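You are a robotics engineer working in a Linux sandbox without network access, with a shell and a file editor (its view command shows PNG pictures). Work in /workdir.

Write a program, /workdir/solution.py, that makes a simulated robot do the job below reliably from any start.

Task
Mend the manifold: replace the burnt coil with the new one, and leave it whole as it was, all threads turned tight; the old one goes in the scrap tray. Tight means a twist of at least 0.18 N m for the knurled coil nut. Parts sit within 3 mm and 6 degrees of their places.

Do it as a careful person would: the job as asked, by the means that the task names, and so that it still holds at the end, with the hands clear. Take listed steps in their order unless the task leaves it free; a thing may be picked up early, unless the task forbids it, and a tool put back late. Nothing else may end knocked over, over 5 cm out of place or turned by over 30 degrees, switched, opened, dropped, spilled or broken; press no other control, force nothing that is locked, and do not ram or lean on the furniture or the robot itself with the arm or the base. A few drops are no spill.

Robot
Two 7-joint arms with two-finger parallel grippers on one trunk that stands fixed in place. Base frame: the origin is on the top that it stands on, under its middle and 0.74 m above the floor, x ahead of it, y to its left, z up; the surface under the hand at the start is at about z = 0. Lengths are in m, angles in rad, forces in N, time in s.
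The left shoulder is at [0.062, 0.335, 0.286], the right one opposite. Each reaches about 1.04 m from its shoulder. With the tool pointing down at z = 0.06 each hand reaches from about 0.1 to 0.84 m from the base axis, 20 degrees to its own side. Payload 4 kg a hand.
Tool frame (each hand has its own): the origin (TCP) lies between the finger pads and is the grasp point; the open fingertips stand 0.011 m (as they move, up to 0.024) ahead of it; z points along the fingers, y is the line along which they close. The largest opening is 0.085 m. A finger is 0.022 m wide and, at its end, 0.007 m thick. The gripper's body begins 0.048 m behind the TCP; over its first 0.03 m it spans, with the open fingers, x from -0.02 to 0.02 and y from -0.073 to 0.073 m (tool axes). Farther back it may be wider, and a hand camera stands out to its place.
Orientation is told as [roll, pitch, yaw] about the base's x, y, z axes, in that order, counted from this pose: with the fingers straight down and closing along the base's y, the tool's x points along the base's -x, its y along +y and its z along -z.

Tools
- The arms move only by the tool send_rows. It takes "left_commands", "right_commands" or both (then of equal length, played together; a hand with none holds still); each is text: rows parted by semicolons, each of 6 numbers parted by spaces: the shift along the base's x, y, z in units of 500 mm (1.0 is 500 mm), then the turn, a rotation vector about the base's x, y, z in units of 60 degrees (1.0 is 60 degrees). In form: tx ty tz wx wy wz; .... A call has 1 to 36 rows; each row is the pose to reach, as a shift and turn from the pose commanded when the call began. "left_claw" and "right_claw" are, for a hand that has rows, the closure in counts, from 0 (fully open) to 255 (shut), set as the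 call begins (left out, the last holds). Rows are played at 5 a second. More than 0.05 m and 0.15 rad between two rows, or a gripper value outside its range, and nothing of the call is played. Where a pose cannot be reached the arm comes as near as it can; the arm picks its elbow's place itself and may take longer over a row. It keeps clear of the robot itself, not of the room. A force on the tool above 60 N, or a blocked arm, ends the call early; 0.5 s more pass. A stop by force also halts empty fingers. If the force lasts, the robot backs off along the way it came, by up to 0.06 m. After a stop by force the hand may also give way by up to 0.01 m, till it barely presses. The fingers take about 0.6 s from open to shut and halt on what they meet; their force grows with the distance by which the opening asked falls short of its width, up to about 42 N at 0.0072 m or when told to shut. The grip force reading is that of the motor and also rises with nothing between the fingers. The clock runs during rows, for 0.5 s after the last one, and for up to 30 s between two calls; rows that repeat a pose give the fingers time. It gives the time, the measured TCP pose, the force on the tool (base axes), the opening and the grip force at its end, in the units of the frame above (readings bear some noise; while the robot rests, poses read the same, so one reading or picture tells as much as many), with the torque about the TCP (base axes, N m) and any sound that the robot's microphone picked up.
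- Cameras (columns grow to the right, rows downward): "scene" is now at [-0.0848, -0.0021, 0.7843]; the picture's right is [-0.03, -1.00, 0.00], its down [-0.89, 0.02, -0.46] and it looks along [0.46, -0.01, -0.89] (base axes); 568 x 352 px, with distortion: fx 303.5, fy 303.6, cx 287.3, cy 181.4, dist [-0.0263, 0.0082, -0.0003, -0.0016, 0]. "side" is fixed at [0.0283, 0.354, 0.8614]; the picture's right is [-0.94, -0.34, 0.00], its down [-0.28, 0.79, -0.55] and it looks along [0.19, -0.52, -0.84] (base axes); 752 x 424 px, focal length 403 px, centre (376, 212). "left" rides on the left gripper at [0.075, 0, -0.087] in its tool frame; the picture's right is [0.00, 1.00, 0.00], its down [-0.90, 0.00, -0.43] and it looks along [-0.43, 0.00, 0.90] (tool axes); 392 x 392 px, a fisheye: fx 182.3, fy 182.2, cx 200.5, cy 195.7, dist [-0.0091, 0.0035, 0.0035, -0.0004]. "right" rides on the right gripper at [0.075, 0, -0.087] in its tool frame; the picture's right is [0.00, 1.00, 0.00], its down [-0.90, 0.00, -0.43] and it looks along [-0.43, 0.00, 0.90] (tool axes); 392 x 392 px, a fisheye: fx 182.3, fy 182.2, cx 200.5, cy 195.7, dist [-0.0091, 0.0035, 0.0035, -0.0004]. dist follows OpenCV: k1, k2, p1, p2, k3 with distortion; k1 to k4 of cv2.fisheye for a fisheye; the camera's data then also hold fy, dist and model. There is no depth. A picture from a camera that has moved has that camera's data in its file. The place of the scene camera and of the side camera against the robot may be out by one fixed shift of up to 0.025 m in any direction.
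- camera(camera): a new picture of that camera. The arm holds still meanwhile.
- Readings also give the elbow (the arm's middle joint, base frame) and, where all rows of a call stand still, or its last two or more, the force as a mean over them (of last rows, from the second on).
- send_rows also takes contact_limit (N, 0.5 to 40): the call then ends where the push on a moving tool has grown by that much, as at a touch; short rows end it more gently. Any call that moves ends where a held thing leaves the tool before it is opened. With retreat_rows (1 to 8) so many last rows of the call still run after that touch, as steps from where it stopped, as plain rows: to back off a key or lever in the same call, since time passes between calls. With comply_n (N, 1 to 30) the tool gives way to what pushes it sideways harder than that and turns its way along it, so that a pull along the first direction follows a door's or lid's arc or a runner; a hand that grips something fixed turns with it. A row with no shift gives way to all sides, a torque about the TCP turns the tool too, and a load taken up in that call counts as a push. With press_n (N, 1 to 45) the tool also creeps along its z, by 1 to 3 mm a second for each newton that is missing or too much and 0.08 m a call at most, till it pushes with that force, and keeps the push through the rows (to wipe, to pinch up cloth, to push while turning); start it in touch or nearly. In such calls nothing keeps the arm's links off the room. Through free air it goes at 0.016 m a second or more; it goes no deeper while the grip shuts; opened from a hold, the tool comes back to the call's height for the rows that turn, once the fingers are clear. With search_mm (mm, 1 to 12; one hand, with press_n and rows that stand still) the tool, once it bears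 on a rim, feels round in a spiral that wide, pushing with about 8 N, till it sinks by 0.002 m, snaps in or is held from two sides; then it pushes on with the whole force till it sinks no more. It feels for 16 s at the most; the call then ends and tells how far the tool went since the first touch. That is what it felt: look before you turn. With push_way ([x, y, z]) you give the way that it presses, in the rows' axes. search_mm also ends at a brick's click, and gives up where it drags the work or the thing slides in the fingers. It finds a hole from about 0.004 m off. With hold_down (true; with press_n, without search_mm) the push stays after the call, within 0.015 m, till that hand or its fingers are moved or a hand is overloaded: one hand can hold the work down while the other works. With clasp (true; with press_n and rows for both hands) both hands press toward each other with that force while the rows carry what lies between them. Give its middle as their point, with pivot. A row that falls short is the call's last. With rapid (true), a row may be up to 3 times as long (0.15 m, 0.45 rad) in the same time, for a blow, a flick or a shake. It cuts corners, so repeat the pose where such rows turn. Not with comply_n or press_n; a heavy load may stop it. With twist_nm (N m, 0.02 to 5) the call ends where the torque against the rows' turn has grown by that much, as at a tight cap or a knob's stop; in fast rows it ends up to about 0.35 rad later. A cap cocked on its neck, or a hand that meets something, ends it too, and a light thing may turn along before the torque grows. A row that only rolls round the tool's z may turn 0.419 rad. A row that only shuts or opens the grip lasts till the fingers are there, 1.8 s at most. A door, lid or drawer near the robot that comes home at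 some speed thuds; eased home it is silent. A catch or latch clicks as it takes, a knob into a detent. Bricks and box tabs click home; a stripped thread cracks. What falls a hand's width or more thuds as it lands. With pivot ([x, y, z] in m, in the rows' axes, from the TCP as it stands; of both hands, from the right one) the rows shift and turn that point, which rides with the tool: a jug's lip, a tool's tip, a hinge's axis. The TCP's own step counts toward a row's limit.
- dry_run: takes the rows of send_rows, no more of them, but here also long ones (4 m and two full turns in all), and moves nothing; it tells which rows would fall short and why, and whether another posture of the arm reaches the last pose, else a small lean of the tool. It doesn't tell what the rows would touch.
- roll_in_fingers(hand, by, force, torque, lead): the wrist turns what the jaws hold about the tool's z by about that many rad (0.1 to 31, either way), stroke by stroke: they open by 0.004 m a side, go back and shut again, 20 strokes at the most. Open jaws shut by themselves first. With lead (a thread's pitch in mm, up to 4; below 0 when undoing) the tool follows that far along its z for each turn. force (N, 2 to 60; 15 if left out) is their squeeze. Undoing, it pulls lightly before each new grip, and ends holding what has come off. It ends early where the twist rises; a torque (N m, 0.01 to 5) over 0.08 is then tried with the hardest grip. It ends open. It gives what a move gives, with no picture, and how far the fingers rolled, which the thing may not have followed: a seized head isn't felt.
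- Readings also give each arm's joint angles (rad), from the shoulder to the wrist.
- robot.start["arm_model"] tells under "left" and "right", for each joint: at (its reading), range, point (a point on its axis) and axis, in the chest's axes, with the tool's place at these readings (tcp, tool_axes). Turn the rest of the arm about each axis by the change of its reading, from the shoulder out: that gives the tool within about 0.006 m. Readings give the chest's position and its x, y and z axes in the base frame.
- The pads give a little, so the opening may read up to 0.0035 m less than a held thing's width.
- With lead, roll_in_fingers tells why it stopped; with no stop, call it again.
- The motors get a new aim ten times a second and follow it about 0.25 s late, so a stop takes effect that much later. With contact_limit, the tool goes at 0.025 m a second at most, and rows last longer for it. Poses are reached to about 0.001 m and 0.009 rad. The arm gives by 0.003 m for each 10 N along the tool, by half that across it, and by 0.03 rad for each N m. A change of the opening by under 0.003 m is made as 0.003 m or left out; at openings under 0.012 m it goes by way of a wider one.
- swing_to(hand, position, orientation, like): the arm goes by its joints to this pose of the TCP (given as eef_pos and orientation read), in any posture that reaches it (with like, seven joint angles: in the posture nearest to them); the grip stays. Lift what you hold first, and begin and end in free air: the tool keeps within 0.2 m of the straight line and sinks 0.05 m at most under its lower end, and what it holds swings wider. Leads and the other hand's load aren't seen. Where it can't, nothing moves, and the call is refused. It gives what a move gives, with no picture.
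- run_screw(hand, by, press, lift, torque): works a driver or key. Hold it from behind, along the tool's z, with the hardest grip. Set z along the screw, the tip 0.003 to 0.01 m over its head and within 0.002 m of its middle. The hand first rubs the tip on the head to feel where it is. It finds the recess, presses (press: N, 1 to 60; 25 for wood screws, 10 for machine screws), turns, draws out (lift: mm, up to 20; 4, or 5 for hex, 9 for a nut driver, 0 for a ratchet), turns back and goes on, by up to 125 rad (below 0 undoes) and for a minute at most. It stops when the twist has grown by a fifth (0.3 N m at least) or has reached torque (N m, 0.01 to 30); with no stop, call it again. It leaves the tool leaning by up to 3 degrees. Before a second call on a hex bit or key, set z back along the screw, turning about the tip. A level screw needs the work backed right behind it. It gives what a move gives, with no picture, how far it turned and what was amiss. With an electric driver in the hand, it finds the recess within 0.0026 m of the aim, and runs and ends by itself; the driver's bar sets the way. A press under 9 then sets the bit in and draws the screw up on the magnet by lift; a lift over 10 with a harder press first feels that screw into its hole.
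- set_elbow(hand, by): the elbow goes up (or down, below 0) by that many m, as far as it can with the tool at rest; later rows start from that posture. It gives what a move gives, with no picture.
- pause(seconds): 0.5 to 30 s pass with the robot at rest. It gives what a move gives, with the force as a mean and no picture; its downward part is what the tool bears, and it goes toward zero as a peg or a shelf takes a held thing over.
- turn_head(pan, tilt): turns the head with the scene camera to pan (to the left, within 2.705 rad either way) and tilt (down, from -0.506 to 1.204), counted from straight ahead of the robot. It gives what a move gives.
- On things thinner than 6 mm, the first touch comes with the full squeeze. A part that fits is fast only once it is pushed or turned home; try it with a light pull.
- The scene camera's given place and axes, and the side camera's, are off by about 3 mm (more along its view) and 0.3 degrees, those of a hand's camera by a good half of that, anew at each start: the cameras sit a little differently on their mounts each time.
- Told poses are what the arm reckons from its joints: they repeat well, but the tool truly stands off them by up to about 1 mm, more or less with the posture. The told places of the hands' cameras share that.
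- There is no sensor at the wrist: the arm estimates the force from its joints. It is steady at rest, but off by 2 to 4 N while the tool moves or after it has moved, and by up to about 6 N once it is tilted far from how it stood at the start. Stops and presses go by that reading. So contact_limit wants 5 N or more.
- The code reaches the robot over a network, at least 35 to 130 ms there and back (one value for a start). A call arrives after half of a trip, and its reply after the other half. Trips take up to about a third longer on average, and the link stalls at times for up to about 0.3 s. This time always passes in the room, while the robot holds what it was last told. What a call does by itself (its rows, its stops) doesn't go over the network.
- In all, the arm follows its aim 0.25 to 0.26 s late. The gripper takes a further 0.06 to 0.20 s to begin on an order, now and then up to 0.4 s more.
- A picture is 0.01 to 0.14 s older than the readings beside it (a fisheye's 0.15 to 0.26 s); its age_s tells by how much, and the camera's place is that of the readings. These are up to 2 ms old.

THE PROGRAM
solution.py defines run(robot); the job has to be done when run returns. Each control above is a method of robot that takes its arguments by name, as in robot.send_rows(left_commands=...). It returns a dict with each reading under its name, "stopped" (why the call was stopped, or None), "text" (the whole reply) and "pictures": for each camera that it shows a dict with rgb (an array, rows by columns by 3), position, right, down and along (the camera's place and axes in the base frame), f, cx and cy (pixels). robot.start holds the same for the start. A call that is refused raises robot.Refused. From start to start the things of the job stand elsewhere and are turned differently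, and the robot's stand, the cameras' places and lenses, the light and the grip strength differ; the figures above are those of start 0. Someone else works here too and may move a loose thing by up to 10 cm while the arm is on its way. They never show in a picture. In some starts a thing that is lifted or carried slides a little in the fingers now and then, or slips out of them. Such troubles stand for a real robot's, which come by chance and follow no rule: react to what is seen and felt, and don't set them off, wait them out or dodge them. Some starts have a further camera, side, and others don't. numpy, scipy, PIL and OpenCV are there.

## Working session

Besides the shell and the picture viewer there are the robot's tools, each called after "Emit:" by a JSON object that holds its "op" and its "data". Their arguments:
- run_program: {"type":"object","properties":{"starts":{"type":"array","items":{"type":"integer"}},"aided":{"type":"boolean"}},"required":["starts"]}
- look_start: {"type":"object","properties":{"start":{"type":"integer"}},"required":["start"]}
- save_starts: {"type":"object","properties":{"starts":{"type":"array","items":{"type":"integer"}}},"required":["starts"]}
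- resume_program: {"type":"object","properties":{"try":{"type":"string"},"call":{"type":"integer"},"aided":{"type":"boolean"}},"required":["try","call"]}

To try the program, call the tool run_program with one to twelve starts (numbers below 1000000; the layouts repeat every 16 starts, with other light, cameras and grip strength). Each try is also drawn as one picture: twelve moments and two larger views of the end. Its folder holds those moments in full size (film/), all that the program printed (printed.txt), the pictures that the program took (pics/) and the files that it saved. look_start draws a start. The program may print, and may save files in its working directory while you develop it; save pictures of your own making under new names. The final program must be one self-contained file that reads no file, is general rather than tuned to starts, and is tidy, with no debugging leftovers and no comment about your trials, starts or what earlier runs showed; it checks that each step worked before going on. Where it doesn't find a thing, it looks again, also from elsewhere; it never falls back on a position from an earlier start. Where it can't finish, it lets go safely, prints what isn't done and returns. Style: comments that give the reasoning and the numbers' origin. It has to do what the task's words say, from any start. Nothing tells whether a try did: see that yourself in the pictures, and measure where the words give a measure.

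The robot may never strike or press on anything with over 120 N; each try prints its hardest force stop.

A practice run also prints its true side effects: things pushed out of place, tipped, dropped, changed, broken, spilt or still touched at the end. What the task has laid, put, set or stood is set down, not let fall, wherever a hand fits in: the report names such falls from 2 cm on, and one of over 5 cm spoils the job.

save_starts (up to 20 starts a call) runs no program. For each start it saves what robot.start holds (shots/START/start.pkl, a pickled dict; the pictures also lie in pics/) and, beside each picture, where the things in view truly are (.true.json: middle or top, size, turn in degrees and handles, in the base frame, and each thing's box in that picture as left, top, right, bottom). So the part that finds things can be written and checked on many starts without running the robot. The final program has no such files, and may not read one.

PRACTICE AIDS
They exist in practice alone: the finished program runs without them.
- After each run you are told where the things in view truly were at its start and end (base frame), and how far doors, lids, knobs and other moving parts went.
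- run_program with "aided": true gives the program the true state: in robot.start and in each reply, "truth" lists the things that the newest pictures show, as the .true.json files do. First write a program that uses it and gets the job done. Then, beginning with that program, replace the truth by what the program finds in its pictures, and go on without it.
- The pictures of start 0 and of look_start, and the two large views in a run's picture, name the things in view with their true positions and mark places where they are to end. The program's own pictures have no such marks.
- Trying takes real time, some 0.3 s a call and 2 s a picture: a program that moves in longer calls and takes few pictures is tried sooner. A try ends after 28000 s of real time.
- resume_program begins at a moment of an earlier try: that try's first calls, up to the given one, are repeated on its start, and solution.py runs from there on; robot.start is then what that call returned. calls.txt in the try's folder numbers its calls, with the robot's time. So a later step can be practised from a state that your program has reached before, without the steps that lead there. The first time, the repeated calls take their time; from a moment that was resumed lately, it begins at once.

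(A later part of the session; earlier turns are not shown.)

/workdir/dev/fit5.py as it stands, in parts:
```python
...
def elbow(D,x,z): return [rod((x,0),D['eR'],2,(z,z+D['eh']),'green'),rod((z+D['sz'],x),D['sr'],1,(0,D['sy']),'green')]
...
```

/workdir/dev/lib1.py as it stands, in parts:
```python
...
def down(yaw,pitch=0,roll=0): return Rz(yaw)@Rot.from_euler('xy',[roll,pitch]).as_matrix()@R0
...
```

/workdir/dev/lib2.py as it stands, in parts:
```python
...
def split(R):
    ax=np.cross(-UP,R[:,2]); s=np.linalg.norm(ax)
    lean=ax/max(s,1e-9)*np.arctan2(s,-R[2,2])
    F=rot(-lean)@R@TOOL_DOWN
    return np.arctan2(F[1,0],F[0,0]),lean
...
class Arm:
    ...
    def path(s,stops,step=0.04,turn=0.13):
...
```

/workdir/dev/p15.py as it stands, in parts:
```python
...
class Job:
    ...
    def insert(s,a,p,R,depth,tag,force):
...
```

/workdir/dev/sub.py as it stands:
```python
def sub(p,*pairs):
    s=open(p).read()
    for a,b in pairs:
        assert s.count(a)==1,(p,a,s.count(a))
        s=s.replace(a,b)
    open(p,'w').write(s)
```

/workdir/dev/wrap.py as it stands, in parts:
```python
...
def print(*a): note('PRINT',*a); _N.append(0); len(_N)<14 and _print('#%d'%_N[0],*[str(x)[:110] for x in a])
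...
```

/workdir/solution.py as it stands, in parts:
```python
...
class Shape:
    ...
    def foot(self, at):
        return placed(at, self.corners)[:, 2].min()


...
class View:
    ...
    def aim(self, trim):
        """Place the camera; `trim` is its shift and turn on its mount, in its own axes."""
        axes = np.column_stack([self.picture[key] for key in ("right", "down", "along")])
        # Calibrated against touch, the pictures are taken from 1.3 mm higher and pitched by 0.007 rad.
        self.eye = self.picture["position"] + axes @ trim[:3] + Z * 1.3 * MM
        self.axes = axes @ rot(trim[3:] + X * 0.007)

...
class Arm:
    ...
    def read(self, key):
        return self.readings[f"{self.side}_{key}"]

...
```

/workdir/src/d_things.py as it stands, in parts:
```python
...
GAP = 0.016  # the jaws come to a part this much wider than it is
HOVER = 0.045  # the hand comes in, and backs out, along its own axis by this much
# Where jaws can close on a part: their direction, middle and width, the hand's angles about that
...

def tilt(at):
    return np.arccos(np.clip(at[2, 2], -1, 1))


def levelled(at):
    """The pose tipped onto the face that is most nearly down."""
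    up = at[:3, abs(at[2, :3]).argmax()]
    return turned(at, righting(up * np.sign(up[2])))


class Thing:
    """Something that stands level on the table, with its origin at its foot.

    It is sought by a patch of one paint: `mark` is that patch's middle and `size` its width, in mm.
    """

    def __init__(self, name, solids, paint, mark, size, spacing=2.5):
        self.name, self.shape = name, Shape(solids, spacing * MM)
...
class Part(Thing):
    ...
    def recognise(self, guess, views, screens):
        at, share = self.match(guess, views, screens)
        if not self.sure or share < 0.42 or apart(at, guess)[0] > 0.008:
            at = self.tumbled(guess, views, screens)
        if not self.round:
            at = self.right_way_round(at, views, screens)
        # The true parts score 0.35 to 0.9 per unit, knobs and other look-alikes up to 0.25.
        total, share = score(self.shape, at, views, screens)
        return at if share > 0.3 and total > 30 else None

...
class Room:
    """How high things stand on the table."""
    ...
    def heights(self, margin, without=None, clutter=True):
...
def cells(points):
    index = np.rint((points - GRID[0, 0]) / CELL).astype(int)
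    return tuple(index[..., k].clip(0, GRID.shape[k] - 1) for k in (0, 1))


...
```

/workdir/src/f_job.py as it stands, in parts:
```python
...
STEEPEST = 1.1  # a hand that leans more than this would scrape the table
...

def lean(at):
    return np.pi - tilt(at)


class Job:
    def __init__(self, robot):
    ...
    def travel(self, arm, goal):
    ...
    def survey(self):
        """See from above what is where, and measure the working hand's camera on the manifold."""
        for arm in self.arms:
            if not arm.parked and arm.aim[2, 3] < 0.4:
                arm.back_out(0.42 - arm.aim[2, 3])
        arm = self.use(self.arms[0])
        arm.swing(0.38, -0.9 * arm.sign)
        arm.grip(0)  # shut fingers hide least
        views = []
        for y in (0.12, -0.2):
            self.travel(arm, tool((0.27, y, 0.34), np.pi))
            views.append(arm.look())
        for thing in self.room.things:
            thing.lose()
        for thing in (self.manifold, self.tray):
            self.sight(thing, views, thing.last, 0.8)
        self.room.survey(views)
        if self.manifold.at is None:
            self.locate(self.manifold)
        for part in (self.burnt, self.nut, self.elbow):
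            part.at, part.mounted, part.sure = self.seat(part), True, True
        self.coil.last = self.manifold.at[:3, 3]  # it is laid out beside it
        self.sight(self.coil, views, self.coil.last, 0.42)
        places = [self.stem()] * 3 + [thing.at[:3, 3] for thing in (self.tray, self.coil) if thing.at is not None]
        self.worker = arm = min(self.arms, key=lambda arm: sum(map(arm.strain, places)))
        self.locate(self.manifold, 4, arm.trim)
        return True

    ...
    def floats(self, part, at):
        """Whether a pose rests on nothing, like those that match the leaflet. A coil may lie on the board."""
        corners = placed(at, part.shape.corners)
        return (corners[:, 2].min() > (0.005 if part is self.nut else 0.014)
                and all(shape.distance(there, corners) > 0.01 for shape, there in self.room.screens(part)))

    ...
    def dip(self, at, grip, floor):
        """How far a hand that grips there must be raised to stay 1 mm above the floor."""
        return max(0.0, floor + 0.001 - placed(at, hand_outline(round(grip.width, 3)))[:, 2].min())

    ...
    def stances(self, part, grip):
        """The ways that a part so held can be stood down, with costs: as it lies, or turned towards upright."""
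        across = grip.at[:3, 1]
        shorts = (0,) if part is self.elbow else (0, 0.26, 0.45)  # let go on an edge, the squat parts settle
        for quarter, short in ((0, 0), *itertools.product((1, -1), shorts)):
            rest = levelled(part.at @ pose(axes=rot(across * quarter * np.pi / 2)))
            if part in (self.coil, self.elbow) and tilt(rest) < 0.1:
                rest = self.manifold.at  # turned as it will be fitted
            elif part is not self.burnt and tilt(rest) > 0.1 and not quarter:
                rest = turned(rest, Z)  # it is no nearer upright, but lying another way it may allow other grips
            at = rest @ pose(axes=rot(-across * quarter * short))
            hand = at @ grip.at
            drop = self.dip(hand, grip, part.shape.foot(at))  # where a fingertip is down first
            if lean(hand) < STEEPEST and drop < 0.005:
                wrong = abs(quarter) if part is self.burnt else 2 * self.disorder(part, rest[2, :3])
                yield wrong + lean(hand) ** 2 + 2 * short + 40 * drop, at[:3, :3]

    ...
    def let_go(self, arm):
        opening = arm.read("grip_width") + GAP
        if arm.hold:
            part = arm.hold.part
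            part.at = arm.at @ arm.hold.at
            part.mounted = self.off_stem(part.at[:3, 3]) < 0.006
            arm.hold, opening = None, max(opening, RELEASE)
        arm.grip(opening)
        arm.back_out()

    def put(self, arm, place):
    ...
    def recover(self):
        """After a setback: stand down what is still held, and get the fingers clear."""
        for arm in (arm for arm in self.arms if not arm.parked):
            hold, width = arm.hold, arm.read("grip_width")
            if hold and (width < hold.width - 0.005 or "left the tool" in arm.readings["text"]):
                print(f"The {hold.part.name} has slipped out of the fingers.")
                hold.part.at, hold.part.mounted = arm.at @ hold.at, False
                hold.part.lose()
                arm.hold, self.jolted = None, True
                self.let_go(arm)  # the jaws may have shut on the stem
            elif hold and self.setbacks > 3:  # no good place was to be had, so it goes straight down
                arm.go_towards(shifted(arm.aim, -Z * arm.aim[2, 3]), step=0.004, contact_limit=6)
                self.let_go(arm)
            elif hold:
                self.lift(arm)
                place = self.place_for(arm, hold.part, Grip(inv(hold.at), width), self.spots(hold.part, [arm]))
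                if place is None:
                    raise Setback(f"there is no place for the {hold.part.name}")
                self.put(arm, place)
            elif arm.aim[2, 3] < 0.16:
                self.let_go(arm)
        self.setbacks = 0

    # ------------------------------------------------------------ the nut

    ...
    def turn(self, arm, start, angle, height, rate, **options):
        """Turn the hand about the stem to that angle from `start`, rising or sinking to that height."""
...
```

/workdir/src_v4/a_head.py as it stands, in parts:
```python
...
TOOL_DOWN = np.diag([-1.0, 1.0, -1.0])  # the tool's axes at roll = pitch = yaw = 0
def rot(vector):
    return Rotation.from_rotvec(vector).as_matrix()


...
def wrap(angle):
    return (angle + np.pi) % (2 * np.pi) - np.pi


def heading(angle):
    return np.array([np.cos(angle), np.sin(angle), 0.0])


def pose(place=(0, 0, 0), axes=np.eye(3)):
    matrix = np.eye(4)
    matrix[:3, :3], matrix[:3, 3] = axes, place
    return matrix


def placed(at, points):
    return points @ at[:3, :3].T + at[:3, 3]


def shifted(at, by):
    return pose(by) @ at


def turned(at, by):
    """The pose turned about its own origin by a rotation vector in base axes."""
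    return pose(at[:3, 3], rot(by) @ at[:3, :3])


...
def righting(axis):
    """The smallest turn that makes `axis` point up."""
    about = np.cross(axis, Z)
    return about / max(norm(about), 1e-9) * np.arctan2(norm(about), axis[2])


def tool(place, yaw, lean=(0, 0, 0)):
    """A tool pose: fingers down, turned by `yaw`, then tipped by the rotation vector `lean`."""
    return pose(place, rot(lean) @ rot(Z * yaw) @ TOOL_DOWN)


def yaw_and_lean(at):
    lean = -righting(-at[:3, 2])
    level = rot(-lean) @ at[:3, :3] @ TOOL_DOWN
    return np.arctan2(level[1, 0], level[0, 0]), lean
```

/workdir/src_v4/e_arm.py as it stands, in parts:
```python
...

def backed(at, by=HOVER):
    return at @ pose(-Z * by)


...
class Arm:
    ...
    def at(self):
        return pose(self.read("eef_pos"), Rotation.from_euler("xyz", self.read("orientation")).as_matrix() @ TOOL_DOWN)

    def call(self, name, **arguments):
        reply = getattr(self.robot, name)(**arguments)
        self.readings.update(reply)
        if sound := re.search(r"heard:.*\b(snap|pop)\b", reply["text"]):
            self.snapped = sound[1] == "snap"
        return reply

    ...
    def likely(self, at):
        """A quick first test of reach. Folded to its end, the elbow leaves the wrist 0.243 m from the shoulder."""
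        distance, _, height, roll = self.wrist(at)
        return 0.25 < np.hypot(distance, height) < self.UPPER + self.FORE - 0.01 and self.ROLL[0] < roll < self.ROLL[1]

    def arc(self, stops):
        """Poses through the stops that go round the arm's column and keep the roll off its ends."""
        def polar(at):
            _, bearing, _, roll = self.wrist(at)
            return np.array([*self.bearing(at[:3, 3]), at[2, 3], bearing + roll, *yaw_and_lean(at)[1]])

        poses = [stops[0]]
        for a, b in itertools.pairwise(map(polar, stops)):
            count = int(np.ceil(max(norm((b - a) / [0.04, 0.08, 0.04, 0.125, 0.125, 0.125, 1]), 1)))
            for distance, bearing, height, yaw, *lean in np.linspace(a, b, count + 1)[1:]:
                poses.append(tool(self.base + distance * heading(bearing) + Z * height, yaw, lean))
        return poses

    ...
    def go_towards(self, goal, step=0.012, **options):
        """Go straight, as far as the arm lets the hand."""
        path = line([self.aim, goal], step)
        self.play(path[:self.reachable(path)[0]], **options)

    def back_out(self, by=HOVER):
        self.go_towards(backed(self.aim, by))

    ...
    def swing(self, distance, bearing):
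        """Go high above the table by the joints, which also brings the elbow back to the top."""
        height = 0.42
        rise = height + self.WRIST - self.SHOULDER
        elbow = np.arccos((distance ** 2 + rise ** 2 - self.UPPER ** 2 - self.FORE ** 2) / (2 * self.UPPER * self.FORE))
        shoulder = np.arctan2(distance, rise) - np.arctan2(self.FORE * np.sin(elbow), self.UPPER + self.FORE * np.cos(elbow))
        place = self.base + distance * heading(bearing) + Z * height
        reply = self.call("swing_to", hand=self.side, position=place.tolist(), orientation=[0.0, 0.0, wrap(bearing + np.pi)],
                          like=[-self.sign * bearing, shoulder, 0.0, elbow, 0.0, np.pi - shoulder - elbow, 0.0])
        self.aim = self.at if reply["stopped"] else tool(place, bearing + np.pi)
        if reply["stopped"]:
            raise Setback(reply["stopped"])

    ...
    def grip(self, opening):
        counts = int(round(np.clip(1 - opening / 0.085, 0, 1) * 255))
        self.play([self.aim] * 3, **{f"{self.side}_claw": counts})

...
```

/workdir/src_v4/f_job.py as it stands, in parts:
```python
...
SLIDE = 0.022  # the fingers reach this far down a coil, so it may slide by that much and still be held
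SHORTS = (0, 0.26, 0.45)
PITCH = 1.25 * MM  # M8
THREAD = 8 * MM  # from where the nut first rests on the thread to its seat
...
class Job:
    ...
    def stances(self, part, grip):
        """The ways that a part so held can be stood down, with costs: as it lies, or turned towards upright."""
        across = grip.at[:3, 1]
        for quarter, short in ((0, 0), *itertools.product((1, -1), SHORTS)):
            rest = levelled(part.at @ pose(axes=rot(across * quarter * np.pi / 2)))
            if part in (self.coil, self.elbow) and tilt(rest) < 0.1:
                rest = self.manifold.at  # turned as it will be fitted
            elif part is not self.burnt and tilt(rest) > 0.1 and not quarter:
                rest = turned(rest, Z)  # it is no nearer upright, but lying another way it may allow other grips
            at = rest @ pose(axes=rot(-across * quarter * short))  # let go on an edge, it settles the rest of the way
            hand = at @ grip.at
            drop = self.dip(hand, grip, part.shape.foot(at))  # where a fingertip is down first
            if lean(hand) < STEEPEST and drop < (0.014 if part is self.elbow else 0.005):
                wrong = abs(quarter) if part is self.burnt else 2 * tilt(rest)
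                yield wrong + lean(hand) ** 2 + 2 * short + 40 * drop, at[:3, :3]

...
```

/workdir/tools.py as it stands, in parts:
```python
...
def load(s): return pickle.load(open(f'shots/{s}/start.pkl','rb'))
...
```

View /workdir/runs/031_start12/film.png

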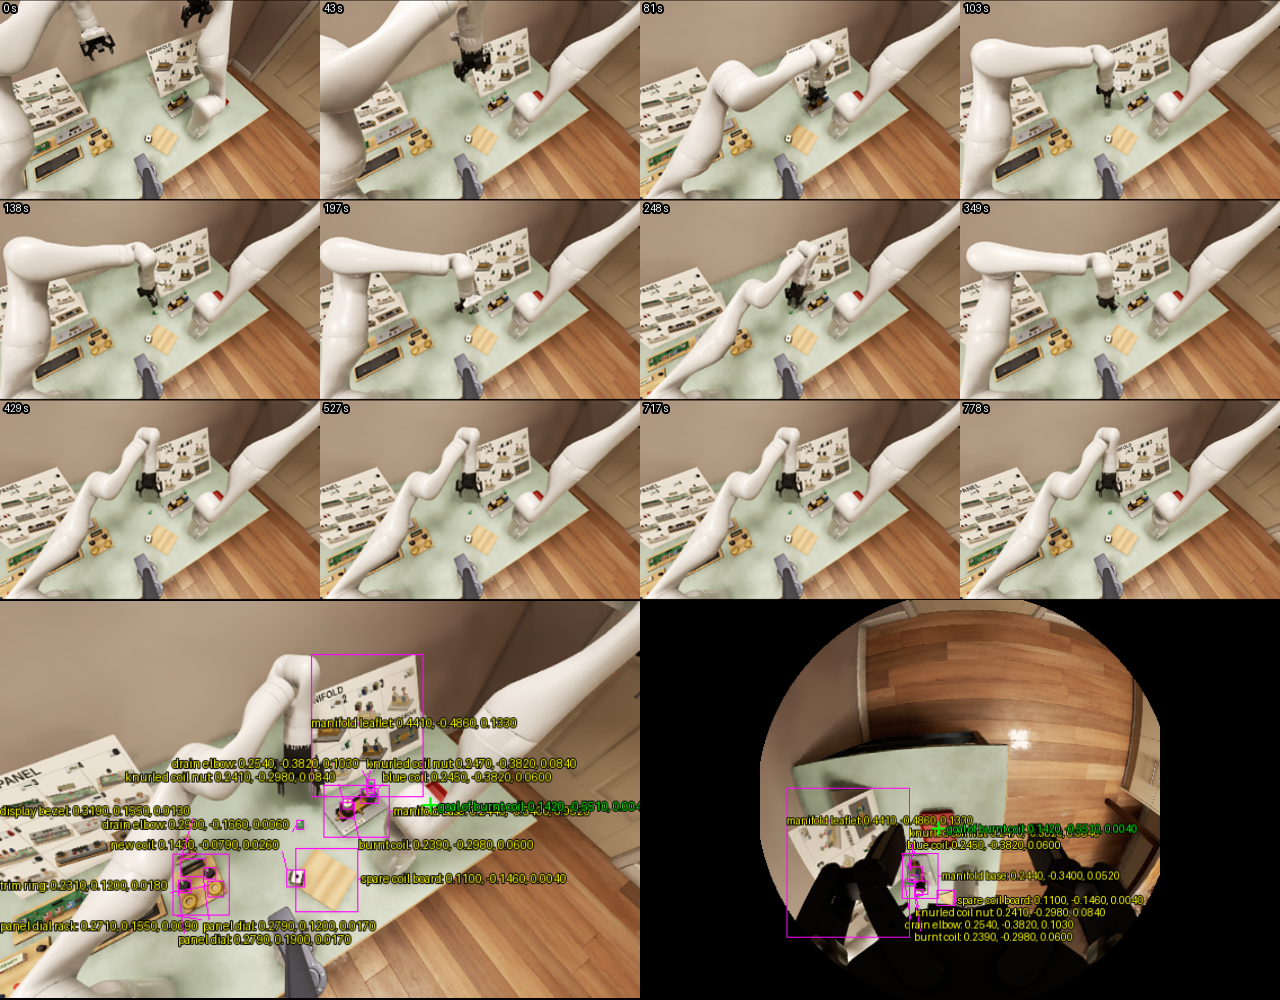

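```bash
cd /workdir; for r in 6:99 12:205; do grep "^#${r#*:} .*dry" runs/031_start${r%:*}/out.txt | cut -d' ' -f6- | sed 's/[0-9.]\+ m/N m/g; s/[0-9.]\+ rad/N rad/g' | cut -c1-150 | sort | uniq -c | sort -rn | head -5; done;  grep "^#9[67] .*dry" runs/031_start6/out.txt | head -3; python3 - <<'EOF'
import pickle
L=pickle.load(open('/workdir/runs/031_start6/log.pkl','rb'))
for e in L:
    if e['n'] in (96,97,98) and 'text' in e: print(e['n'],e['left_joint angles'],e['left_elbow'],[l for l in e['text'].split('\n') if not l.startswith(('left','right','ch','cl','head'))])
EOF
```

```text
    451 dry left hand would fall short: row 1 (row 1: joint 4 at its end (1 is at the shoulder); short by N m and N rad; another posture of the arm reaches 
     54 dry left hand would fall short: row 1, 2 (row 1: joint 4 at its end (1 is at the shoulder); short by N m and N rad; another posture of the arm reach
     54 dry left hand would fall short: row 1 (row 1: joint 4 at its end (1 is at the shoulder); short by N m and N rad; another posture of the arm reaches t
     17 dry left hand would fall short: row 1, 2, 3 (row 1: joint 4 at its end (1 is at the shoulder); short by N m and N rad; another posture of the arm re
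     10 dry left hand would fall short: row 1, 10, 11, 12, 13, 14, 15, 16, 17, 18, 19, 20, 21, 22, 23, 24, 25 (row 1: joint 4 at its end (1 is at the shoulder
    405 dry left hand would fall short: row 1 (row 1: joint 6 at its end (1 is at the shoulder); short by N m and N rad; another posture of the arm reaches 
     42 dry left hand would fall short: row 1, 2, 3, 4, 5, 6, 7, 8 (row 1: joint 6 at its end (1 is at the shoulder); short by N m and N rad; another postur
     35 dry left hand would fall short: row 1, 2, 3, 4, 5, 6, 7, 8, 9 (row 1: joint 6 at its end (1 is at the shoulder); short by N m and N rad; another pos
     33 dry left hand would fall short: row 1, 2, 3, 4, 5, 6, 7, 8, 9, 10, 11, 12, 13 (row 1: joint 6 at its end (1 is at the shoulder); short by N m and 0.0 
     27 dry left hand would fall short: row 1, 2, 3, 4, 5, 6, 7, 8, 9, 10, 11, 12, 13, 14, 15, 16 (row 1: joint 6 at its end (1 is at the shoulder); short by 
#96 t195    dry left hand would fall short: row 4 (row 4: joint 4 at its end (1 is at the shoulder); short by 0.013 m and 0.0 rad; no clear posture reaches the last p
96 [1.037, 0.904, 0.136, 2.519, 0.777, -1.051, 0.159] [0.2331, 0.0482, 0.5451] []
97 [0.049, 1.662, -1.478, 2.532, -0.848, -1.049, 2.222] [0.4801, 0.321, 0.254] []
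98 [0.049, 1.66, -1.478, 2.532, -0.848, -1.051, 2.22] [0.4801, 0.3211, 0.255] []
```

```bash
cd /workdir; cp src_v4/*.py src/; cat > /tmp/e1.py <<'EOF'
import sys; sys.path.insert(0,'dev')
from sub import sub
sub('src/f_job.py',
('itertools.product((1, -1), SHORTS)','itertools.product((1, -1), shorts)'),
('''        across = grip.at[:3, 1]
''','''        across = grip.at[:3, 1]
        # Let go on an edge, short of a quarter turn, a part settles the rest of the way. The elbow is
        # slim, so it must be nearer upright, even if a fingertip is down before it.
        shorts, most = ((0, 0.26), 0.012) if part is self.elbow else ((0, 0.26, 0.45), 0.005)
'''),
("  # let go on an edge, it settles the rest of the way",""),
('SHORTS = (0, 0.26, 0.45)\n',''),
('''            drop = self.dip(hand, grip, part.shape.foot(at))  # where a fingertip is down first
            if lean(hand) < STEEPEST and drop < (0.014 if part is self.elbow else 0.005):
''','''            drop = self.dip(hand, grip, part.shape.foot(at))
            if lean(hand) < STEEPEST and drop < most:
'''),
('''        """Whether a pose rests on nothing, like those that match the leaflet. A coil may lie on the board."""
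        corners = placed(at, part.shape.corners)
        return (corners[:, 2].min() > (0.005 if part is self.nut else 0.014)
''','''        """Whether a pose rests on nothing, like those that match the leaflet. The board is 8 mm thick."""
        corners = placed(at, part.shape.corners)
        on_board = part is not self.nut or self.room.heights(0.02, part)[cells(at[:3, 3])] == Room.CLUTTER
        return (corners[:, 2].min() > (0.014 if on_board else 0.005)
'''),
('arm.back_out(0.42 - arm.aim[2, 3])','arm.rise(0.42 - arm.aim[2, 3])'),
('''        arm.grip(opening)
        arm.back_out()''','''        arm.grip(opening)
        arm.rise()'''),
('''                arm.back_out()
                self.misses''','''                arm.rise()
                self.misses'''),
('''            elif arm.aim[2, 3] < 0.16:
                self.let_go(arm)
''','''            elif arm.aim[2, 3] < 0.16:
                self.let_go(arm)
            if lean(arm.aim) > 0.1:  # a leaning hand may leave the arm with little room to move
                arm.go_towards(tool(arm.aim[:3, 3] + Z * 0.06, yaw_and_lean(arm.aim)[0]))
'''),
('''def lean(at):
    return np.pi - tilt(at)


''',''),
)
sub('src/e_arm.py',
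('''    def back_out(self, by=HOVER):
        self.go_towards(backed(self.aim, by))''','''    def rise(self, by=HOVER):
        self.go_towards(shifted(self.aim, Z * by))'''),
('''def backed(at, by=HOVER):
    return at @ pose(-Z * by)''','''def backed(at):
    return at @ pose(-Z * HOVER)'''),
('''        return 0.25 < np.hypot(distance, height) < self.UPPER + self.FORE - 0.01 and self.ROLL[0] < roll < self.ROLL[1]
''','''        spare = 0.04 * lean(at)  # a leaning hand comes in sideways, which takes up reach
        return (0.25 + spare < np.hypot(distance, height) < self.UPPER + self.FORE - 0.01 - spare
                and self.ROLL[0] < roll < self.ROLL[1])
'''))
sub('src/d_things.py',
('''def tilt(at):
    return np.arccos(np.clip(at[2, 2], -1, 1))


def levelled(at):
    """The pose tipped onto the face that is most nearly down."""
    up = at[:3, abs(at[2, :3]).argmax()]
    return turned(at, righting(up * np.sign(up[2])))


''',''),
('the hand comes in, and backs out, along its own axis by this much','the hand comes in along its own axis from this far off, and leaves upwards by as much'))
sub('src/a_head.py',
('''def tool(place''','''def tilt(at):
    """A thing's angle from upright."""
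    return np.arccos(np.clip(at[2, 2], -1, 1))


def lean(at):
    """A tool's angle from pointing straight down."""
    return np.pi - tilt(at)


def levelled(at):
    """The pose tipped onto the face that is most nearly down."""
    up = at[:3, abs(at[2, :3]).argmax()]
    return turned(at, righting(up * np.sign(up[2])))


def tool(place'''),
('''def tool(place, yaw, lean=(0, 0, 0)):
    """A tool pose: fingers down, turned by `yaw`, then tipped by the rotation vector `lean`."""
    return pose(place, rot(lean) @ rot(Z * yaw) @ TOOL_DOWN)


def yaw_and_lean(at):
    lean = -righting(-at[:3, 2])
    level = rot(-lean) @ at[:3, :3] @ TOOL_DOWN
    return np.arctan2(level[1, 0], level[0, 0]), lean
''','''def tool(place, yaw, tip=(0, 0, 0)):
    """A tool pose: fingers down, turned by `yaw`, then by the rotation vector `tip`."""
    return pose(place, rot(tip) @ rot(Z * yaw) @ TOOL_DOWN)


def yaw_and_tip(at):
    tip = -righting(-at[:3, 2])
    level = rot(-tip) @ at[:3, :3] @ TOOL_DOWN
    return np.arctan2(level[1, 0], level[0, 0]), tip
'''))
sub('src/e_arm.py',('yaw, *lean in','yaw, *tip in'),('yaw, lean))','yaw, tip))'))
EOF
python3 /tmp/e1.py; sed -i 's/yaw_and_lean/yaw_and_tip/g' src/*.py dev/*.py; grep -n "back_out" src/*.py dev/*.py | head
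cat > src/0_doc.py <<'EOF'
"""Mend the manifold: swap its burnt coil for the new one.

The stem carries the coil, over it the knurled nut, and on top a push-fit drain elbow. The program
pulls off the elbow, unscrews the nut, lays the burnt coil in the scrap tray, and then fits the new
coil, the nut and the elbow in turn. Last it tries the blue coil's nut, since all threads are to be tight.

Things are found by matching their shapes to the pictures of the hand cameras, which are the only
ones near enough for fits of under a millimetre. A part is looked for anew before each grip and after
each fit, so one that was moved, or has slipped and tumbled, is picked up from where it lies now.
"""
EOF
./build.sh final; awk 'length>120' solution.py | wc -l; python3 -m pyflakes solution.py 2>&1 | head
```

```text
1586 solution.py
4
python3.13: No module named pyflakes
```

```bash
cd /workdir; awk 'length>120 {print FILENAME": "FNR": "$0}' src/*.py; head -16 solution.py; grep -n "^def \|^class " solution.py | wc -l; cat > dev/unused.py <<'EOF'
import ast,re,collections
s=open('/workdir/solution.py').read(); t=ast.parse(s)
w=collections.Counter(re.findall(r'\w+',s))
for n in ast.walk(t):
    names=[]
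    if isinstance(n,(ast.FunctionDef,ast.ClassDef)): names=[n.name]
    elif isinstance(n,ast.Name) and isinstance(n.ctx,ast.Store): names=[n.id]
    elif isinstance(n,ast.Attribute) and isinstance(n.ctx,ast.Store): names=[n.attr]
    elif isinstance(n,ast.arg): names=[n.arg]
    for k in names:
        if w[k]<2: print('once:',k,n.lineno)
EOF
python3 dev/unused.py
```

```text
src/e_arm.py: 149:         shoulder = np.arctan2(distance, rise) - np.arctan2(self.FORE * np.sin(elbow), self.UPPER + self.FORE * np.cos(elbow))
src/e_arm.py: 151:         reply = self.call("swing_to", hand=self.side, position=place.tolist(), orientation=[0.0, 0.0, wrap(bearing + np.pi)],
src/f_job.py: 61:             self.travel(arm, tool(arm.base + heading(bearing) * np.clip(distance, 0.3, 0.55) + Z * 0.39, bearing + roll))
src/f_job.py: 288:                         ways.append((cost + 20 * (GAP - gap) + 50 * (rise + abs(side)) + 150 * max(0, 0.004 - space), way))
"""Mend the manifold: swap its burnt coil for the new one.

The stem carries the coil, over it the knurled nut, and on top a push-fit drain elbow. The program
pulls off the elbow, unscrews the nut, lays the burnt coil in the scrap tray, and then fits the new
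coil, the nut and the elbow in turn. Last it tries the blue coil's nut, since all threads are to be tight.

Things are found by matching their shapes to the pictures of the hand cameras, which are the only
ones near enough for fits of under a millimetre. A part is looked for anew before each grip and after
each fit, so one that was moved, or has slipped and tumbled, is picked up from where it lies now.
"""
import functools
import itertools
import re
from collections import namedtuple

import cv2
54
```

```bash
cd /workdir; cat > /tmp/e1.py <<'EOF'
import sys; sys.path.insert(0,'dev')
from sub import sub
sub('src/e_arm.py',
('''        rise = height + self.WRIST - self.SHOULDER
        elbow = np.arccos((distance ** 2 + rise ** 2 - self.UPPER ** 2 - self.FORE ** 2) / (2 * self.UPPER * self.FORE))
        shoulder = np.arctan2(distance, rise) - np.arctan2(self.FORE * np.sin(elbow), self.UPPER + self.FORE * np.cos(elbow))
        place = self.base + distance * heading(bearing) + Z * height
        reply = self.call("swing_to", hand=self.side, position=place.tolist(), orientation=[0.0, 0.0, wrap(bearing + np.pi)],
''','''        rise, upper, fore = height + self.WRIST - self.SHOULDER, self.UPPER, self.FORE
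        elbow = np.arccos((distance ** 2 + rise ** 2 - upper ** 2 - fore ** 2) / (2 * upper * fore))
        shoulder = np.arctan2(distance, rise) - np.arctan2(fore * np.sin(elbow), upper + fore * np.cos(elbow))
        place = self.base + distance * heading(bearing) + Z * height
        reply = self.call("swing_to", hand=self.side, position=place.tolist(),
                          orientation=[0.0, 0.0, wrap(bearing + np.pi)],
'''))
sub('src/f_job.py',
('''            self.travel(arm, tool(arm.base + heading(bearing) * np.clip(distance, 0.3, 0.55) + Z * 0.39, bearing + roll))
''','''            place = arm.base + heading(bearing) * np.clip(distance, 0.3, 0.55) + Z * 0.39
            self.travel(arm, tool(place, bearing + roll))
'''),
('''                        ways.append((cost + 20 * (GAP - gap) + 50 * (rise + abs(side)) + 150 * max(0, 0.004 - space), way))
''','''                        extra = 20 * (GAP - gap) + 50 * (rise + abs(side)) + 150 * max(0, 0.004 - space)
                        ways.append((cost + extra, way))
'''))
sub('src/d_things.py',('# The true parts score 0.35 to 0.9 per unit, knobs and other look-alikes up to 0.25.','# A true match scores 0.35 to 0.9 per unit; knobs and other look-alikes stay under 0.25.'))
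EOF
python3 /tmp/e1.py; ./build.sh final
```

```text
1589 solution.py
```

Emit:
{"op": "run_program", "data": {"starts": [200,201,202,203,204,205,206,207,208,209]}}

```text
start 200: the program ran to its end; ended at 689 s after 386 calls; force stops 0; side effects: none; picture: runs/032_start200/film.png
truly, at the start (base frame, m): manifold base middle [0.218, -0.032, 0.052], turned -54.0 degrees; new coil middle [0.176, 0.16, 0.026], turned 69.0 degrees; blue coil middle [0.241, -0.067, 0.06], turned -54.0 degrees; knurled coil nut middle [0.194, 0.003, 0.084], turned -54.0 degrees; drain elbow middle [0.2, 0.007, 0.103], turned -54.0 degrees; knurled coil nut middle [0.243, -0.066, 0.084], turned -54.0 degrees; drain elbow middle [0.249, -0.062, 0.103], turned -54.0 degrees; burnt coil middle [0.192, 0.001, 0.06], turned -54.0 degrees; scrap top [0.23, -0.259, 0.004], turned -112.0 degrees; manifold leaflet middle [0.442, -0.054, 0.133], turned -90.0 degrees; scrap tray middle [0.23, -0.259, 0.015], turned -112.0 degrees
truly, at the end (base frame, m): manifold base middle [0.218, -0.032, 0.052], turned -54.0 degrees; new coil middle [0.192, 0.001, 0.06], turned -55.0 degrees; blue coil middle [0.241, -0.067, 0.06], turned -54.0 degrees; knurled coil nut middle [0.194, 0.003, 0.083], turned -141.0 degrees; drain elbow middle [0.199, 0.007, 0.103], turned -54.0 degrees; knurled coil nut middle [0.243, -0.066, 0.083], turned -76.0 degrees; drain elbow middle [0.249, -0.062, 0.103], turned -54.0 degrees; burnt coil middle [0.229, -0.26, 0.022], turned -54.0 degrees; scrap top [0.23, -0.259, 0.004], turned -112.0 degrees; scrap tray middle [0.23, -0.259, 0.015], turned -112.0 degrees; manifold leaflet middle [0.442, -0.054, 0.133], turned -90.0 degrees
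The nut is home after 6.1 turns and bears 0.47, then 0.36 N m.
The other nut bears 0.52 N m.
The manifold is mended.

start 201: the program ran to its end; ended at 1282 s after 654 calls; force stops 0; side effects: none; picture: runs/032_start201/film.png
truly, at the start (base frame, m): manifold base middle [0.218, -0.352, 0.052], turned -80.0 degrees; new coil middle [0.064, -0.239, 0.022], turned 106.0 degrees; blue coil middle [0.224, -0.394, 0.06], turned -80.0 degrees; knurled coil nut middle [0.211, -0.311, 0.084], turned -80.0 degrees; drain elbow middle [0.218, -0.31, 0.103], turned -80.0 degrees; knurled coil nut middle [0.226, -0.394, 0.084], turned -80.0 degrees; drain elbow middle [0.233, -0.392, 0.103], turned -80.0 degrees; burnt coil middle [0.209, -0.311, 0.06], turned -80.0 degrees; scrap top [0.097, -0.565, 0.004], turned -125.0 degrees; manifold leaflet middle [0.443, -0.481, 0.133], turned -92.0 degrees; display bezel middle [0.269, 0.105, 0.013], turned -90.0 degrees; fascia middle [0.341, 0.2, 0.02], turned -90.0 degrees; panel dial middle [0.229, 0.07, 0.017], turned -90.0 degrees; scrap tray middle [0.097, -0.565, 0.015], turned -125.0 degrees; panel dial middle [0.229, 0.14, 0.017], turned -90.0 degrees; control panel leaflet middle [0.515, 0.32, 0.133], turned -90.0 degrees
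truly, at the end (base frame, m): manifold base middle [0.218, -0.352, 0.052], turned -80.0 degrees; new coil middle [0.208, -0.312, 0.06], turned -80.0 degrees; blue coil middle [0.224, -0.394, 0.06], turned -80.0 degrees; knurled coil nut middle [0.211, -0.311, 0.083], turned -100.0 degrees; drain elbow middle [0.218, -0.31, 0.103], turned -79.0 degrees; knurled coil nut middle [0.226, -0.394, 0.083], turned -102.0 degrees; drain elbow middle [0.233, -0.392, 0.103], turned -80.0 degrees; burnt coil middle [0.111, -0.575, 0.022], turned -80.0 degrees; scrap top [0.097, -0.565, 0.004], turned -125.0 degrees; scrap tray middle [0.097, -0.565, 0.015], turned -125.0 degrees
The burnt coil isn't at [ 0.11 -0.58].
The burnt coil isn't at [0.22 0.06].
The burnt coil isn't at [0.23 0.22].
The burnt coil isn't at [0.18 0.06].
The burnt coil isn't at [ 0.06 -0.25].
The burnt coil isn't at [0.21 0.22].
The burnt coil isn't at [0.24 0.09].
The burnt coil isn't at [0.19 0.14].
The burnt coil isn't at [0.37 0.7 ].
The nut is home after 6.2 turns and bears 0.51, then 0.22 N m.
The other nut bears 0.47 N m.
The manifold is mended.

start 202: the program ran to its end; ended at 828 s after 476 calls; force stops 0; side effects: none; picture: runs/032_start202/film.png
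truly, at the start (base frame, m): manifold base middle [0.2, -0.051, 0.052], turned -107.0 degrees; new coil middle [0.099, 0.173, 0.026], turned 40.0 degrees; blue coil middle [0.186, -0.09, 0.06], turned -107.0 degrees; knurled coil nut middle [0.213, -0.011, 0.084], turned -107.0 degrees; drain elbow middle [0.219, -0.013, 0.103], turned -107.0 degrees; knurled coil nut middle [0.188, -0.091, 0.084], turned -107.0 degrees; drain elbow middle [0.195, -0.093, 0.103], turned -107.0 degrees; burnt coil middle [0.211, -0.01, 0.06], turned -107.0 degrees; scrap top [0.193, -0.284, 0.004], turned -91.0 degrees; manifold leaflet middle [0.441, -0.037, 0.133], turned -102.0 degrees
truly, at the end (base frame, m): manifold base middle [0.2, -0.05, 0.052], turned -107.0 degrees; new coil middle [0.21, -0.01, 0.06], turned -107.0 degrees; blue coil middle [0.186, -0.09, 0.06], turned -107.0 degrees; knurled coil nut middle [0.212, -0.01, 0.083], turned -94.0 degrees; drain elbow middle [0.219, -0.012, 0.103], turned -107.0 degrees; knurled coil nut middle [0.188, -0.091, 0.083], turned -129.0 degrees; drain elbow middle [0.195, -0.093, 0.103], turned -107.0 degrees; burnt coil middle [0.191, -0.284, 0.022], turned -108.0 degrees; scrap top [0.193, -0.284, 0.004], turned -92.0 degrees; scrap tray middle [0.193, -0.284, 0.015], turned -92.0 degrees; manifold leaflet middle [0.441, -0.037, 0.133], turned -102.0 degrees
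The nut is home after 6.2 turns and bears 0.27, then 0.21 N m.
The other nut bears 0.37 N m.
The manifold is mended.

start 203: the program ran to its end; ended at 817 s after 429 calls; force stops 0; side effects: none; picture: runs/032_start203/film.png
truly, at the start (base frame, m): manifold base middle [0.187, 0.021, 0.052], turned -116.0 degrees; new coil middle [0.151, 0.242, 0.026], turned 99.0 degrees; blue coil middle [0.167, -0.016, 0.06], turned -116.0 degrees; knurled coil nut middle [0.205, 0.059, 0.084], turned -116.0 degrees; drain elbow middle [0.212, 0.056, 0.103], turned -116.0 degrees; knurled coil nut middle [0.169, -0.017, 0.084], turned -116.0 degrees; drain elbow middle [0.175, -0.02, 0.103], turned -116.0 degrees; burnt coil middle [0.204, 0.06, 0.06], turned -116.0 degrees; scrap top [0.134, -0.179, 0.004], turned -79.0 degrees; manifold leaflet middle [0.454, 0.113, 0.133], turned -106.0 degrees; spare coil board middle [0.21, 0.284, 0.004], turned -86.0 degrees
truly, at the end (base frame, m): manifold base middle [0.187, 0.021, 0.052], turned -116.0 degrees; new coil middle [0.204, 0.059, 0.06], turned -116.0 degrees; blue coil middle [0.167, -0.016, 0.06], turned -116.0 degrees; knurled coil nut middle [0.206, 0.059, 0.083], turned -131.0 degrees; drain elbow middle [0.212, 0.056, 0.103], turned -117.0 degrees; knurled coil nut middle [0.169, -0.017, 0.083], turned -139.0 degrees; drain elbow middle [0.175, -0.02, 0.103], turned -116.0 degrees; burnt coil middle [0.132, -0.18, 0.022], turned -116.0 degrees; scrap top [0.135, -0.179, 0.004], turned -79.0 degrees; scrap tray middle [0.135, -0.179, 0.015], turned -79.0 degrees
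The nut is home after 6.1 turns and bears 0.28, then 0.51 N m.
The other nut bears 0.54 N m.
The manifold is mended.

start 204: the program ran to its end; ended at 801 s after 406 calls; force stops 0; side effects: none; picture: runs/032_start204/film.png
truly, at the start (base frame, m): manifold base middle [0.244, -0.34, 0.052], turned -86.0 degrees; new coil middle [0.143, -0.079, 0.026], turned 140.0 degrees; blue coil middle [0.245, -0.382, 0.06], turned -86.0 degrees; knurled coil nut middle [0.241, -0.298, 0.084], turned -86.0 degrees; drain elbow middle [0.248, -0.298, 0.103], turned -86.0 degrees; knurled coil nut middle [0.247, -0.382, 0.084], turned -86.0 degrees; drain elbow middle [0.254, -0.382, 0.103], turned -86.0 degrees; burnt coil middle [0.239, -0.298, 0.06], turned -86.0 degrees; scrap top [0.142, -0.551, 0.004], turned -88.0 degrees; manifold leaflet middle [0.441, -0.484, 0.133], turned -90.0 degrees; panel dial middle [0.279, 0.12, 0.017], turned -90.0 degrees; display bezel middle [0.319, 0.155, 0.013], turned -90.0 degrees; scrap tray middle [0.142, -0.551, 0.015], turned -88.0 degrees; trim ring middle [0.231, 0.12, 0.018], turned -90.0 degrees; panel dial rack middle [0.271, 0.155, 0.009], turned -90.0 degrees
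truly, at the end (base frame, m): manifold base middle [0.244, -0.34, 0.052], turned -86.0 degrees; new coil middle [0.239, -0.299, 0.06], turned -86.0 degrees; blue coil middle [0.245, -0.382, 0.06], turned -86.0 degrees; knurled coil nut middle [0.241, -0.298, 0.083], turned -142.0 degrees; drain elbow middle [0.248, -0.298, 0.103], turned -85.0 degrees; knurled coil nut middle [0.247, -0.382, 0.083], turned -108.0 degrees; drain elbow middle [0.254, -0.381, 0.103], turned -86.0 degrees; burnt coil middle [0.143, -0.577, 0.022], turned -86.0 degrees; scrap top [0.142, -0.552, 0.004], turned -88.0 degrees; scrap tray middle [0.142, -0.552, 0.015], turned -88.0 degrees; manifold leaflet middle [0.441, -0.484, 0.133], turned -90.0 degrees
The nut is home after 6.2 turns and bears 0.18, then 0.49 N m.
The other nut bears 0.34 N m.
The manifold is mended.

start 205: the program ran to its end; ended at 825 s after 475 calls; force stops 0; side effects: none; picture: runs/032_start205/film.png
truly, at the start (base frame, m): manifold base middle [0.263, 0.101, 0.052], turned -78.0 degrees; new coil middle [0.145, 0.289, 0.026], turned 80.0 degrees; blue coil middle [0.269, 0.06, 0.06], turned -78.0 degrees; knurled coil nut middle [0.254, 0.142, 0.084], turned -78.0 degrees; drain elbow middle [0.261, 0.144, 0.103], turned -78.0 degrees; knurled coil nut middle [0.271, 0.06, 0.084], turned -78.0 degrees; drain elbow middle [0.278, 0.061, 0.103], turned -78.0 degrees; burnt coil middle [0.252, 0.142, 0.06], turned -78.0 degrees; scrap top [0.121, -0.146, 0.004], turned -55.0 degrees; manifold leaflet middle [0.47, 0.033, 0.133], turned -94.0 degrees; display bezel middle [0.319, 0.555, 0.013], turned -90.0 degrees; panel dial middle [0.279, 0.52, 0.017], turned -90.0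 degrees; fascia middle [0.391, 0.65, 0.02], turned -90.0 degrees; trim ring middle [0.231, 0.52, 0.018], turned -90.0 degrees; panel dial rack middle [0.271, 0.555, 0.009], turned -90.0 degrees; panel dial middle [0.279, 0.59, 0.017], turned -90.0 degrees
truly, at the end (base frame, m): manifold base middle [0.263, 0.101, 0.052], turned -78.0 degrees; new coil middle [0.253, 0.141, 0.06], turned -79.0 degrees; blue coil middle [0.269, 0.06, 0.06], turned -78.0 degrees; knurled coil nut middle [0.254, 0.142, 0.083], turned 1.0 degrees; drain elbow middle [0.261, 0.144, 0.103], turned -79.0 degrees; knurled coil nut middle [0.271, 0.06, 0.083], turned -100.0 degrees; drain elbow middle [0.278, 0.061, 0.103], turned -78.0 degrees; burnt coil middle [0.122, -0.147, 0.022], turned -79.0 degrees; scrap top [0.121, -0.146, 0.004], turned -55.0 degrees; scrap tray middle [0.121, -0.146, 0.015], turned -55.0 degrees
The nut is home after 6.2 turns and bears 0.43, then 0.21 N m.
The other nut bears 0.31 N m.
The manifold is mended.

start 206: the program ran to its end; ended at 806 s after 413 calls; force stops 0; side effects: none; picture: runs/032_start206/film.png
truly, at the start (base frame, m): manifold base middle [0.225, -0.345, 0.052], turned -97.0 degrees; new coil middle [0.092, -0.117, 0.026], turned -103.0 degrees; blue coil middle [0.218, -0.387, 0.06], turned -97.0 degrees; knurled coil nut middle [0.231, -0.304, 0.084], turned -97.0 degrees; drain elbow middle [0.238, -0.304, 0.103], turned -97.0 degrees; knurled coil nut middle [0.22, -0.387, 0.084], turned -97.0 degrees; drain elbow middle [0.227, -0.388, 0.103], turned -97.0 degrees; burnt coil middle [0.229, -0.303, 0.06], turned -97.0 degrees; scrap top [0.135, -0.554, 0.004], turned -66.0 degrees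; manifold leaflet middle [0.455, -0.333, 0.133], turned -106.0 degrees; scrap tray middle [0.135, -0.554, 0.015], turned -66.0 degrees; panel dial middle [0.279, 0.12, 0.017], turned -90.0 degrees; display bezel middle [0.319, 0.155, 0.013], turned -90.0 degrees
truly, at the end (base frame, m): manifold base middle [0.225, -0.345, 0.052], turned -97.0 degrees; new coil middle [0.229, -0.303, 0.06], turned -98.0 degrees; blue coil middle [0.218, -0.386, 0.06], turned -97.0 degrees; knurled coil nut middle [0.231, -0.303, 0.083], turned -94.0 degrees; drain elbow middle [0.237, -0.304, 0.103], turned -98.0 degrees; knurled coil nut middle [0.22, -0.387, 0.083], turned -119.0 degrees; drain elbow middle [0.227, -0.388, 0.103], turned -97.0 degrees; burnt coil middle [0.143, -0.577, 0.022], turned -97.0 degrees; scrap top [0.135, -0.554, 0.004], turned -66.0 degrees; scrap tray middle [0.135, -0.554, 0.015], turned -66.0 degrees
The nut is home after 6.2 turns and bears 0.24, then 0.56 N m.
The other nut bears 0.38 N m.
The manifold is mended.

start 207: the program ran to its end; ended at 730 s after 402 calls; force stops 0; side effects: none; picture: runs/032_start207/film.png
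truly, at the start (base frame, m): manifold base middle [0.157, -0.023, 0.052], turned -124.0 degrees; new coil middle [0.17, 0.129, 0.026], turned -70.0 degrees; blue coil middle [0.132, -0.056, 0.06], turned -124.0 degrees; knurled coil nut middle [0.181, 0.012, 0.084], turned -124.0 degrees; drain elbow middle [0.187, 0.008, 0.103], turned -124.0 degrees; knurled coil nut middle [0.134, -0.058, 0.084], turned -124.0 degrees; drain elbow middle [0.139, -0.061, 0.103], turned -124.0 degrees; burnt coil middle [0.179, 0.013, 0.06], turned -124.0 degrees; scrap top [0.22, -0.282, 0.004], turned -110.0 degrees; manifold leaflet middle [0.426, 0.051, 0.133], turned -77.0 degrees; scrap tray middle [0.22, -0.282, 0.015], turned -110.0 degrees
truly, at the end (base frame, m): manifold base middle [0.157, -0.023, 0.052], turned -124.0 degrees; new coil middle [0.179, 0.013, 0.06], turned -125.0 degrees; blue coil middle [0.132, -0.056, 0.06], turned -124.0 degrees; knurled coil nut middle [0.181, 0.012, 0.083], turned 179.0 degrees; drain elbow middle [0.187, 0.008, 0.103], turned -123.0 degrees; knurled coil nut middle [0.134, -0.057, 0.083], turned -146.0 degrees; drain elbow middle [0.139, -0.061, 0.103], turned -124.0 degrees; burnt coil middle [0.219, -0.281, 0.022], turned -124.0 degrees; scrap top [0.22, -0.282, 0.004], turned -110.0 degrees; scrap tray middle [0.22, -0.282, 0.015], turned -110.0 degrees
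The nut is home after 6.1 turns and bears 0.38, then 0.58 N m.
The elbow isn't at [ 0.26 -0.12].
The other nut bears 0.35 N m.
The manifold is mended.

start 208: the program ran to its end; ended at 962 s after 1580 calls; force stops 0; side effects: none; picture: runs/032_start208/film.png
truly, at the start (base frame, m): manifold base middle [0.248, -0.085, 0.052], turned -67.0 degrees; new coil middle [0.092, 0.227, 0.022], turned 87.0 degrees; blue coil middle [0.262, -0.124, 0.06], turned -67.0 degrees; knurled coil nut middle [0.232, -0.046, 0.084], turned -67.0 degrees; drain elbow middle [0.238, -0.043, 0.103], turned -67.0 degrees; knurled coil nut middle [0.264, -0.124, 0.084], turned -67.0 degrees; drain elbow middle [0.27, -0.121, 0.103], turned -67.0 degrees; burnt coil middle [0.23, -0.047, 0.06], turned -67.0 degrees; scrap top [0.221, -0.277, 0.004], turned -95.0 degrees; manifold leaflet middle [0.493, -0.056, 0.133], turned -88.0 degrees; scrap tray middle [0.221, -0.277, 0.015], turned -95.0 degrees
truly, at the end (base frame, m): manifold base middle [0.248, -0.085, 0.052], turned -68.0 degrees; new coil middle [0.217, 0.311, 0.018], turned 22.0 degrees; blue coil middle [0.262, -0.124, 0.06], turned -68.0 degrees; knurled coil nut middle [0.319, 0.178, 0.007], turned -139.0 degrees; drain elbow middle [0.306, 0.076, 0.01], turned -68.0 degrees; knurled coil nut middle [0.264, -0.124, 0.084], turned -67.0 degrees; drain elbow middle [0.27, -0.121, 0.103], turned -68.0 degrees; burnt coil middle [0.221, -0.283, 0.021], turned 157.0 degrees; scrap top [0.221, -0.277, 0.004], turned -95.0 degrees; spare coil board middle [0.167, 0.167, 0.004], turned -76.0 degrees; trim ring middle [0.231, 0.42, 0.018], turned -90.0 degrees; panel dial middle [0.279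, 0.42, 0.017], turned -90.0 degrees
Not done: fitting the new coil; fitting and tightening the nut; fitting the elbow; tightening the other nut; seeing that the burnt coil is still in the tray

start 209: the program ran to its end; ended at 691 s after 361 calls; force stops 0; side effects: none; picture: runs/032_start209/film.png
truly, at the start (base frame, m): manifold base middle [0.164, 0.083, 0.052], turned -109.0 degrees; new coil middle [0.232, 0.331, 0.026], turned -58.0 degrees; blue coil middle [0.149, 0.044, 0.06], turned -109.0 degrees; knurled coil nut middle [0.178, 0.123, 0.084], turned -109.0 degrees; drain elbow middle [0.185, 0.12, 0.103], turned -109.0 degrees; knurled coil nut middle [0.15, 0.044, 0.084], turned -109.0 degrees; drain elbow middle [0.157, 0.041, 0.103], turned -109.0 degrees; burnt coil middle [0.176, 0.123, 0.06], turned -109.0 degrees; scrap top [0.198, -0.159, 0.004], turned -101.0 degrees; manifold leaflet middle [0.466, -0.061, 0.133], turned -93.0 degrees; display bezel middle [0.319, 0.555, 0.013], turned -90.0 degrees; panel dial middle [0.279, 0.52, 0.017], turned -90.0 degrees; scrap tray middle [0.198, -0.159, 0.015], turned -101.0 degrees; fascia middle [0.391, 0.65, 0.02], turned -90.0 degrees; spare coil board middle [0.208, 0.274, 0.004], turned -80.0 degrees; panel dial rack middle [0.271, 0.555, 0.009], turned -90.0 degrees
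truly, at the end (base frame, m): manifold base middle [0.164, 0.083, 0.052], turned -109.0 degrees; new coil middle [0.176, 0.123, 0.06], turned -110.0 degrees; blue coil middle [0.149, 0.044, 0.06], turned -109.0 degrees; knurled coil nut middle [0.178, 0.123, 0.083], turned 7.0 degrees; drain elbow middle [0.185, 0.121, 0.103], turned -110.0 degrees; knurled coil nut middle [0.15, 0.044, 0.083], turned -132.0 degrees; drain elbow middle [0.157, 0.041, 0.103], turned -109.0 degrees; burnt coil middle [0.201, -0.131, 0.022], turned -109.0 degrees; scrap top [0.198, -0.156, 0.004], turned -101.0 degrees; scrap tray middle [0.198, -0.156, 0.015], turned -101.0 degrees; manifold leaflet middle [0.466, -0.061, 0.133], turned -93.0 degrees
The nut is home after 6.1 turns and bears 0.32, then 0.33 N m.
The other nut bears 0.38 N m.
The manifold is mended.
```

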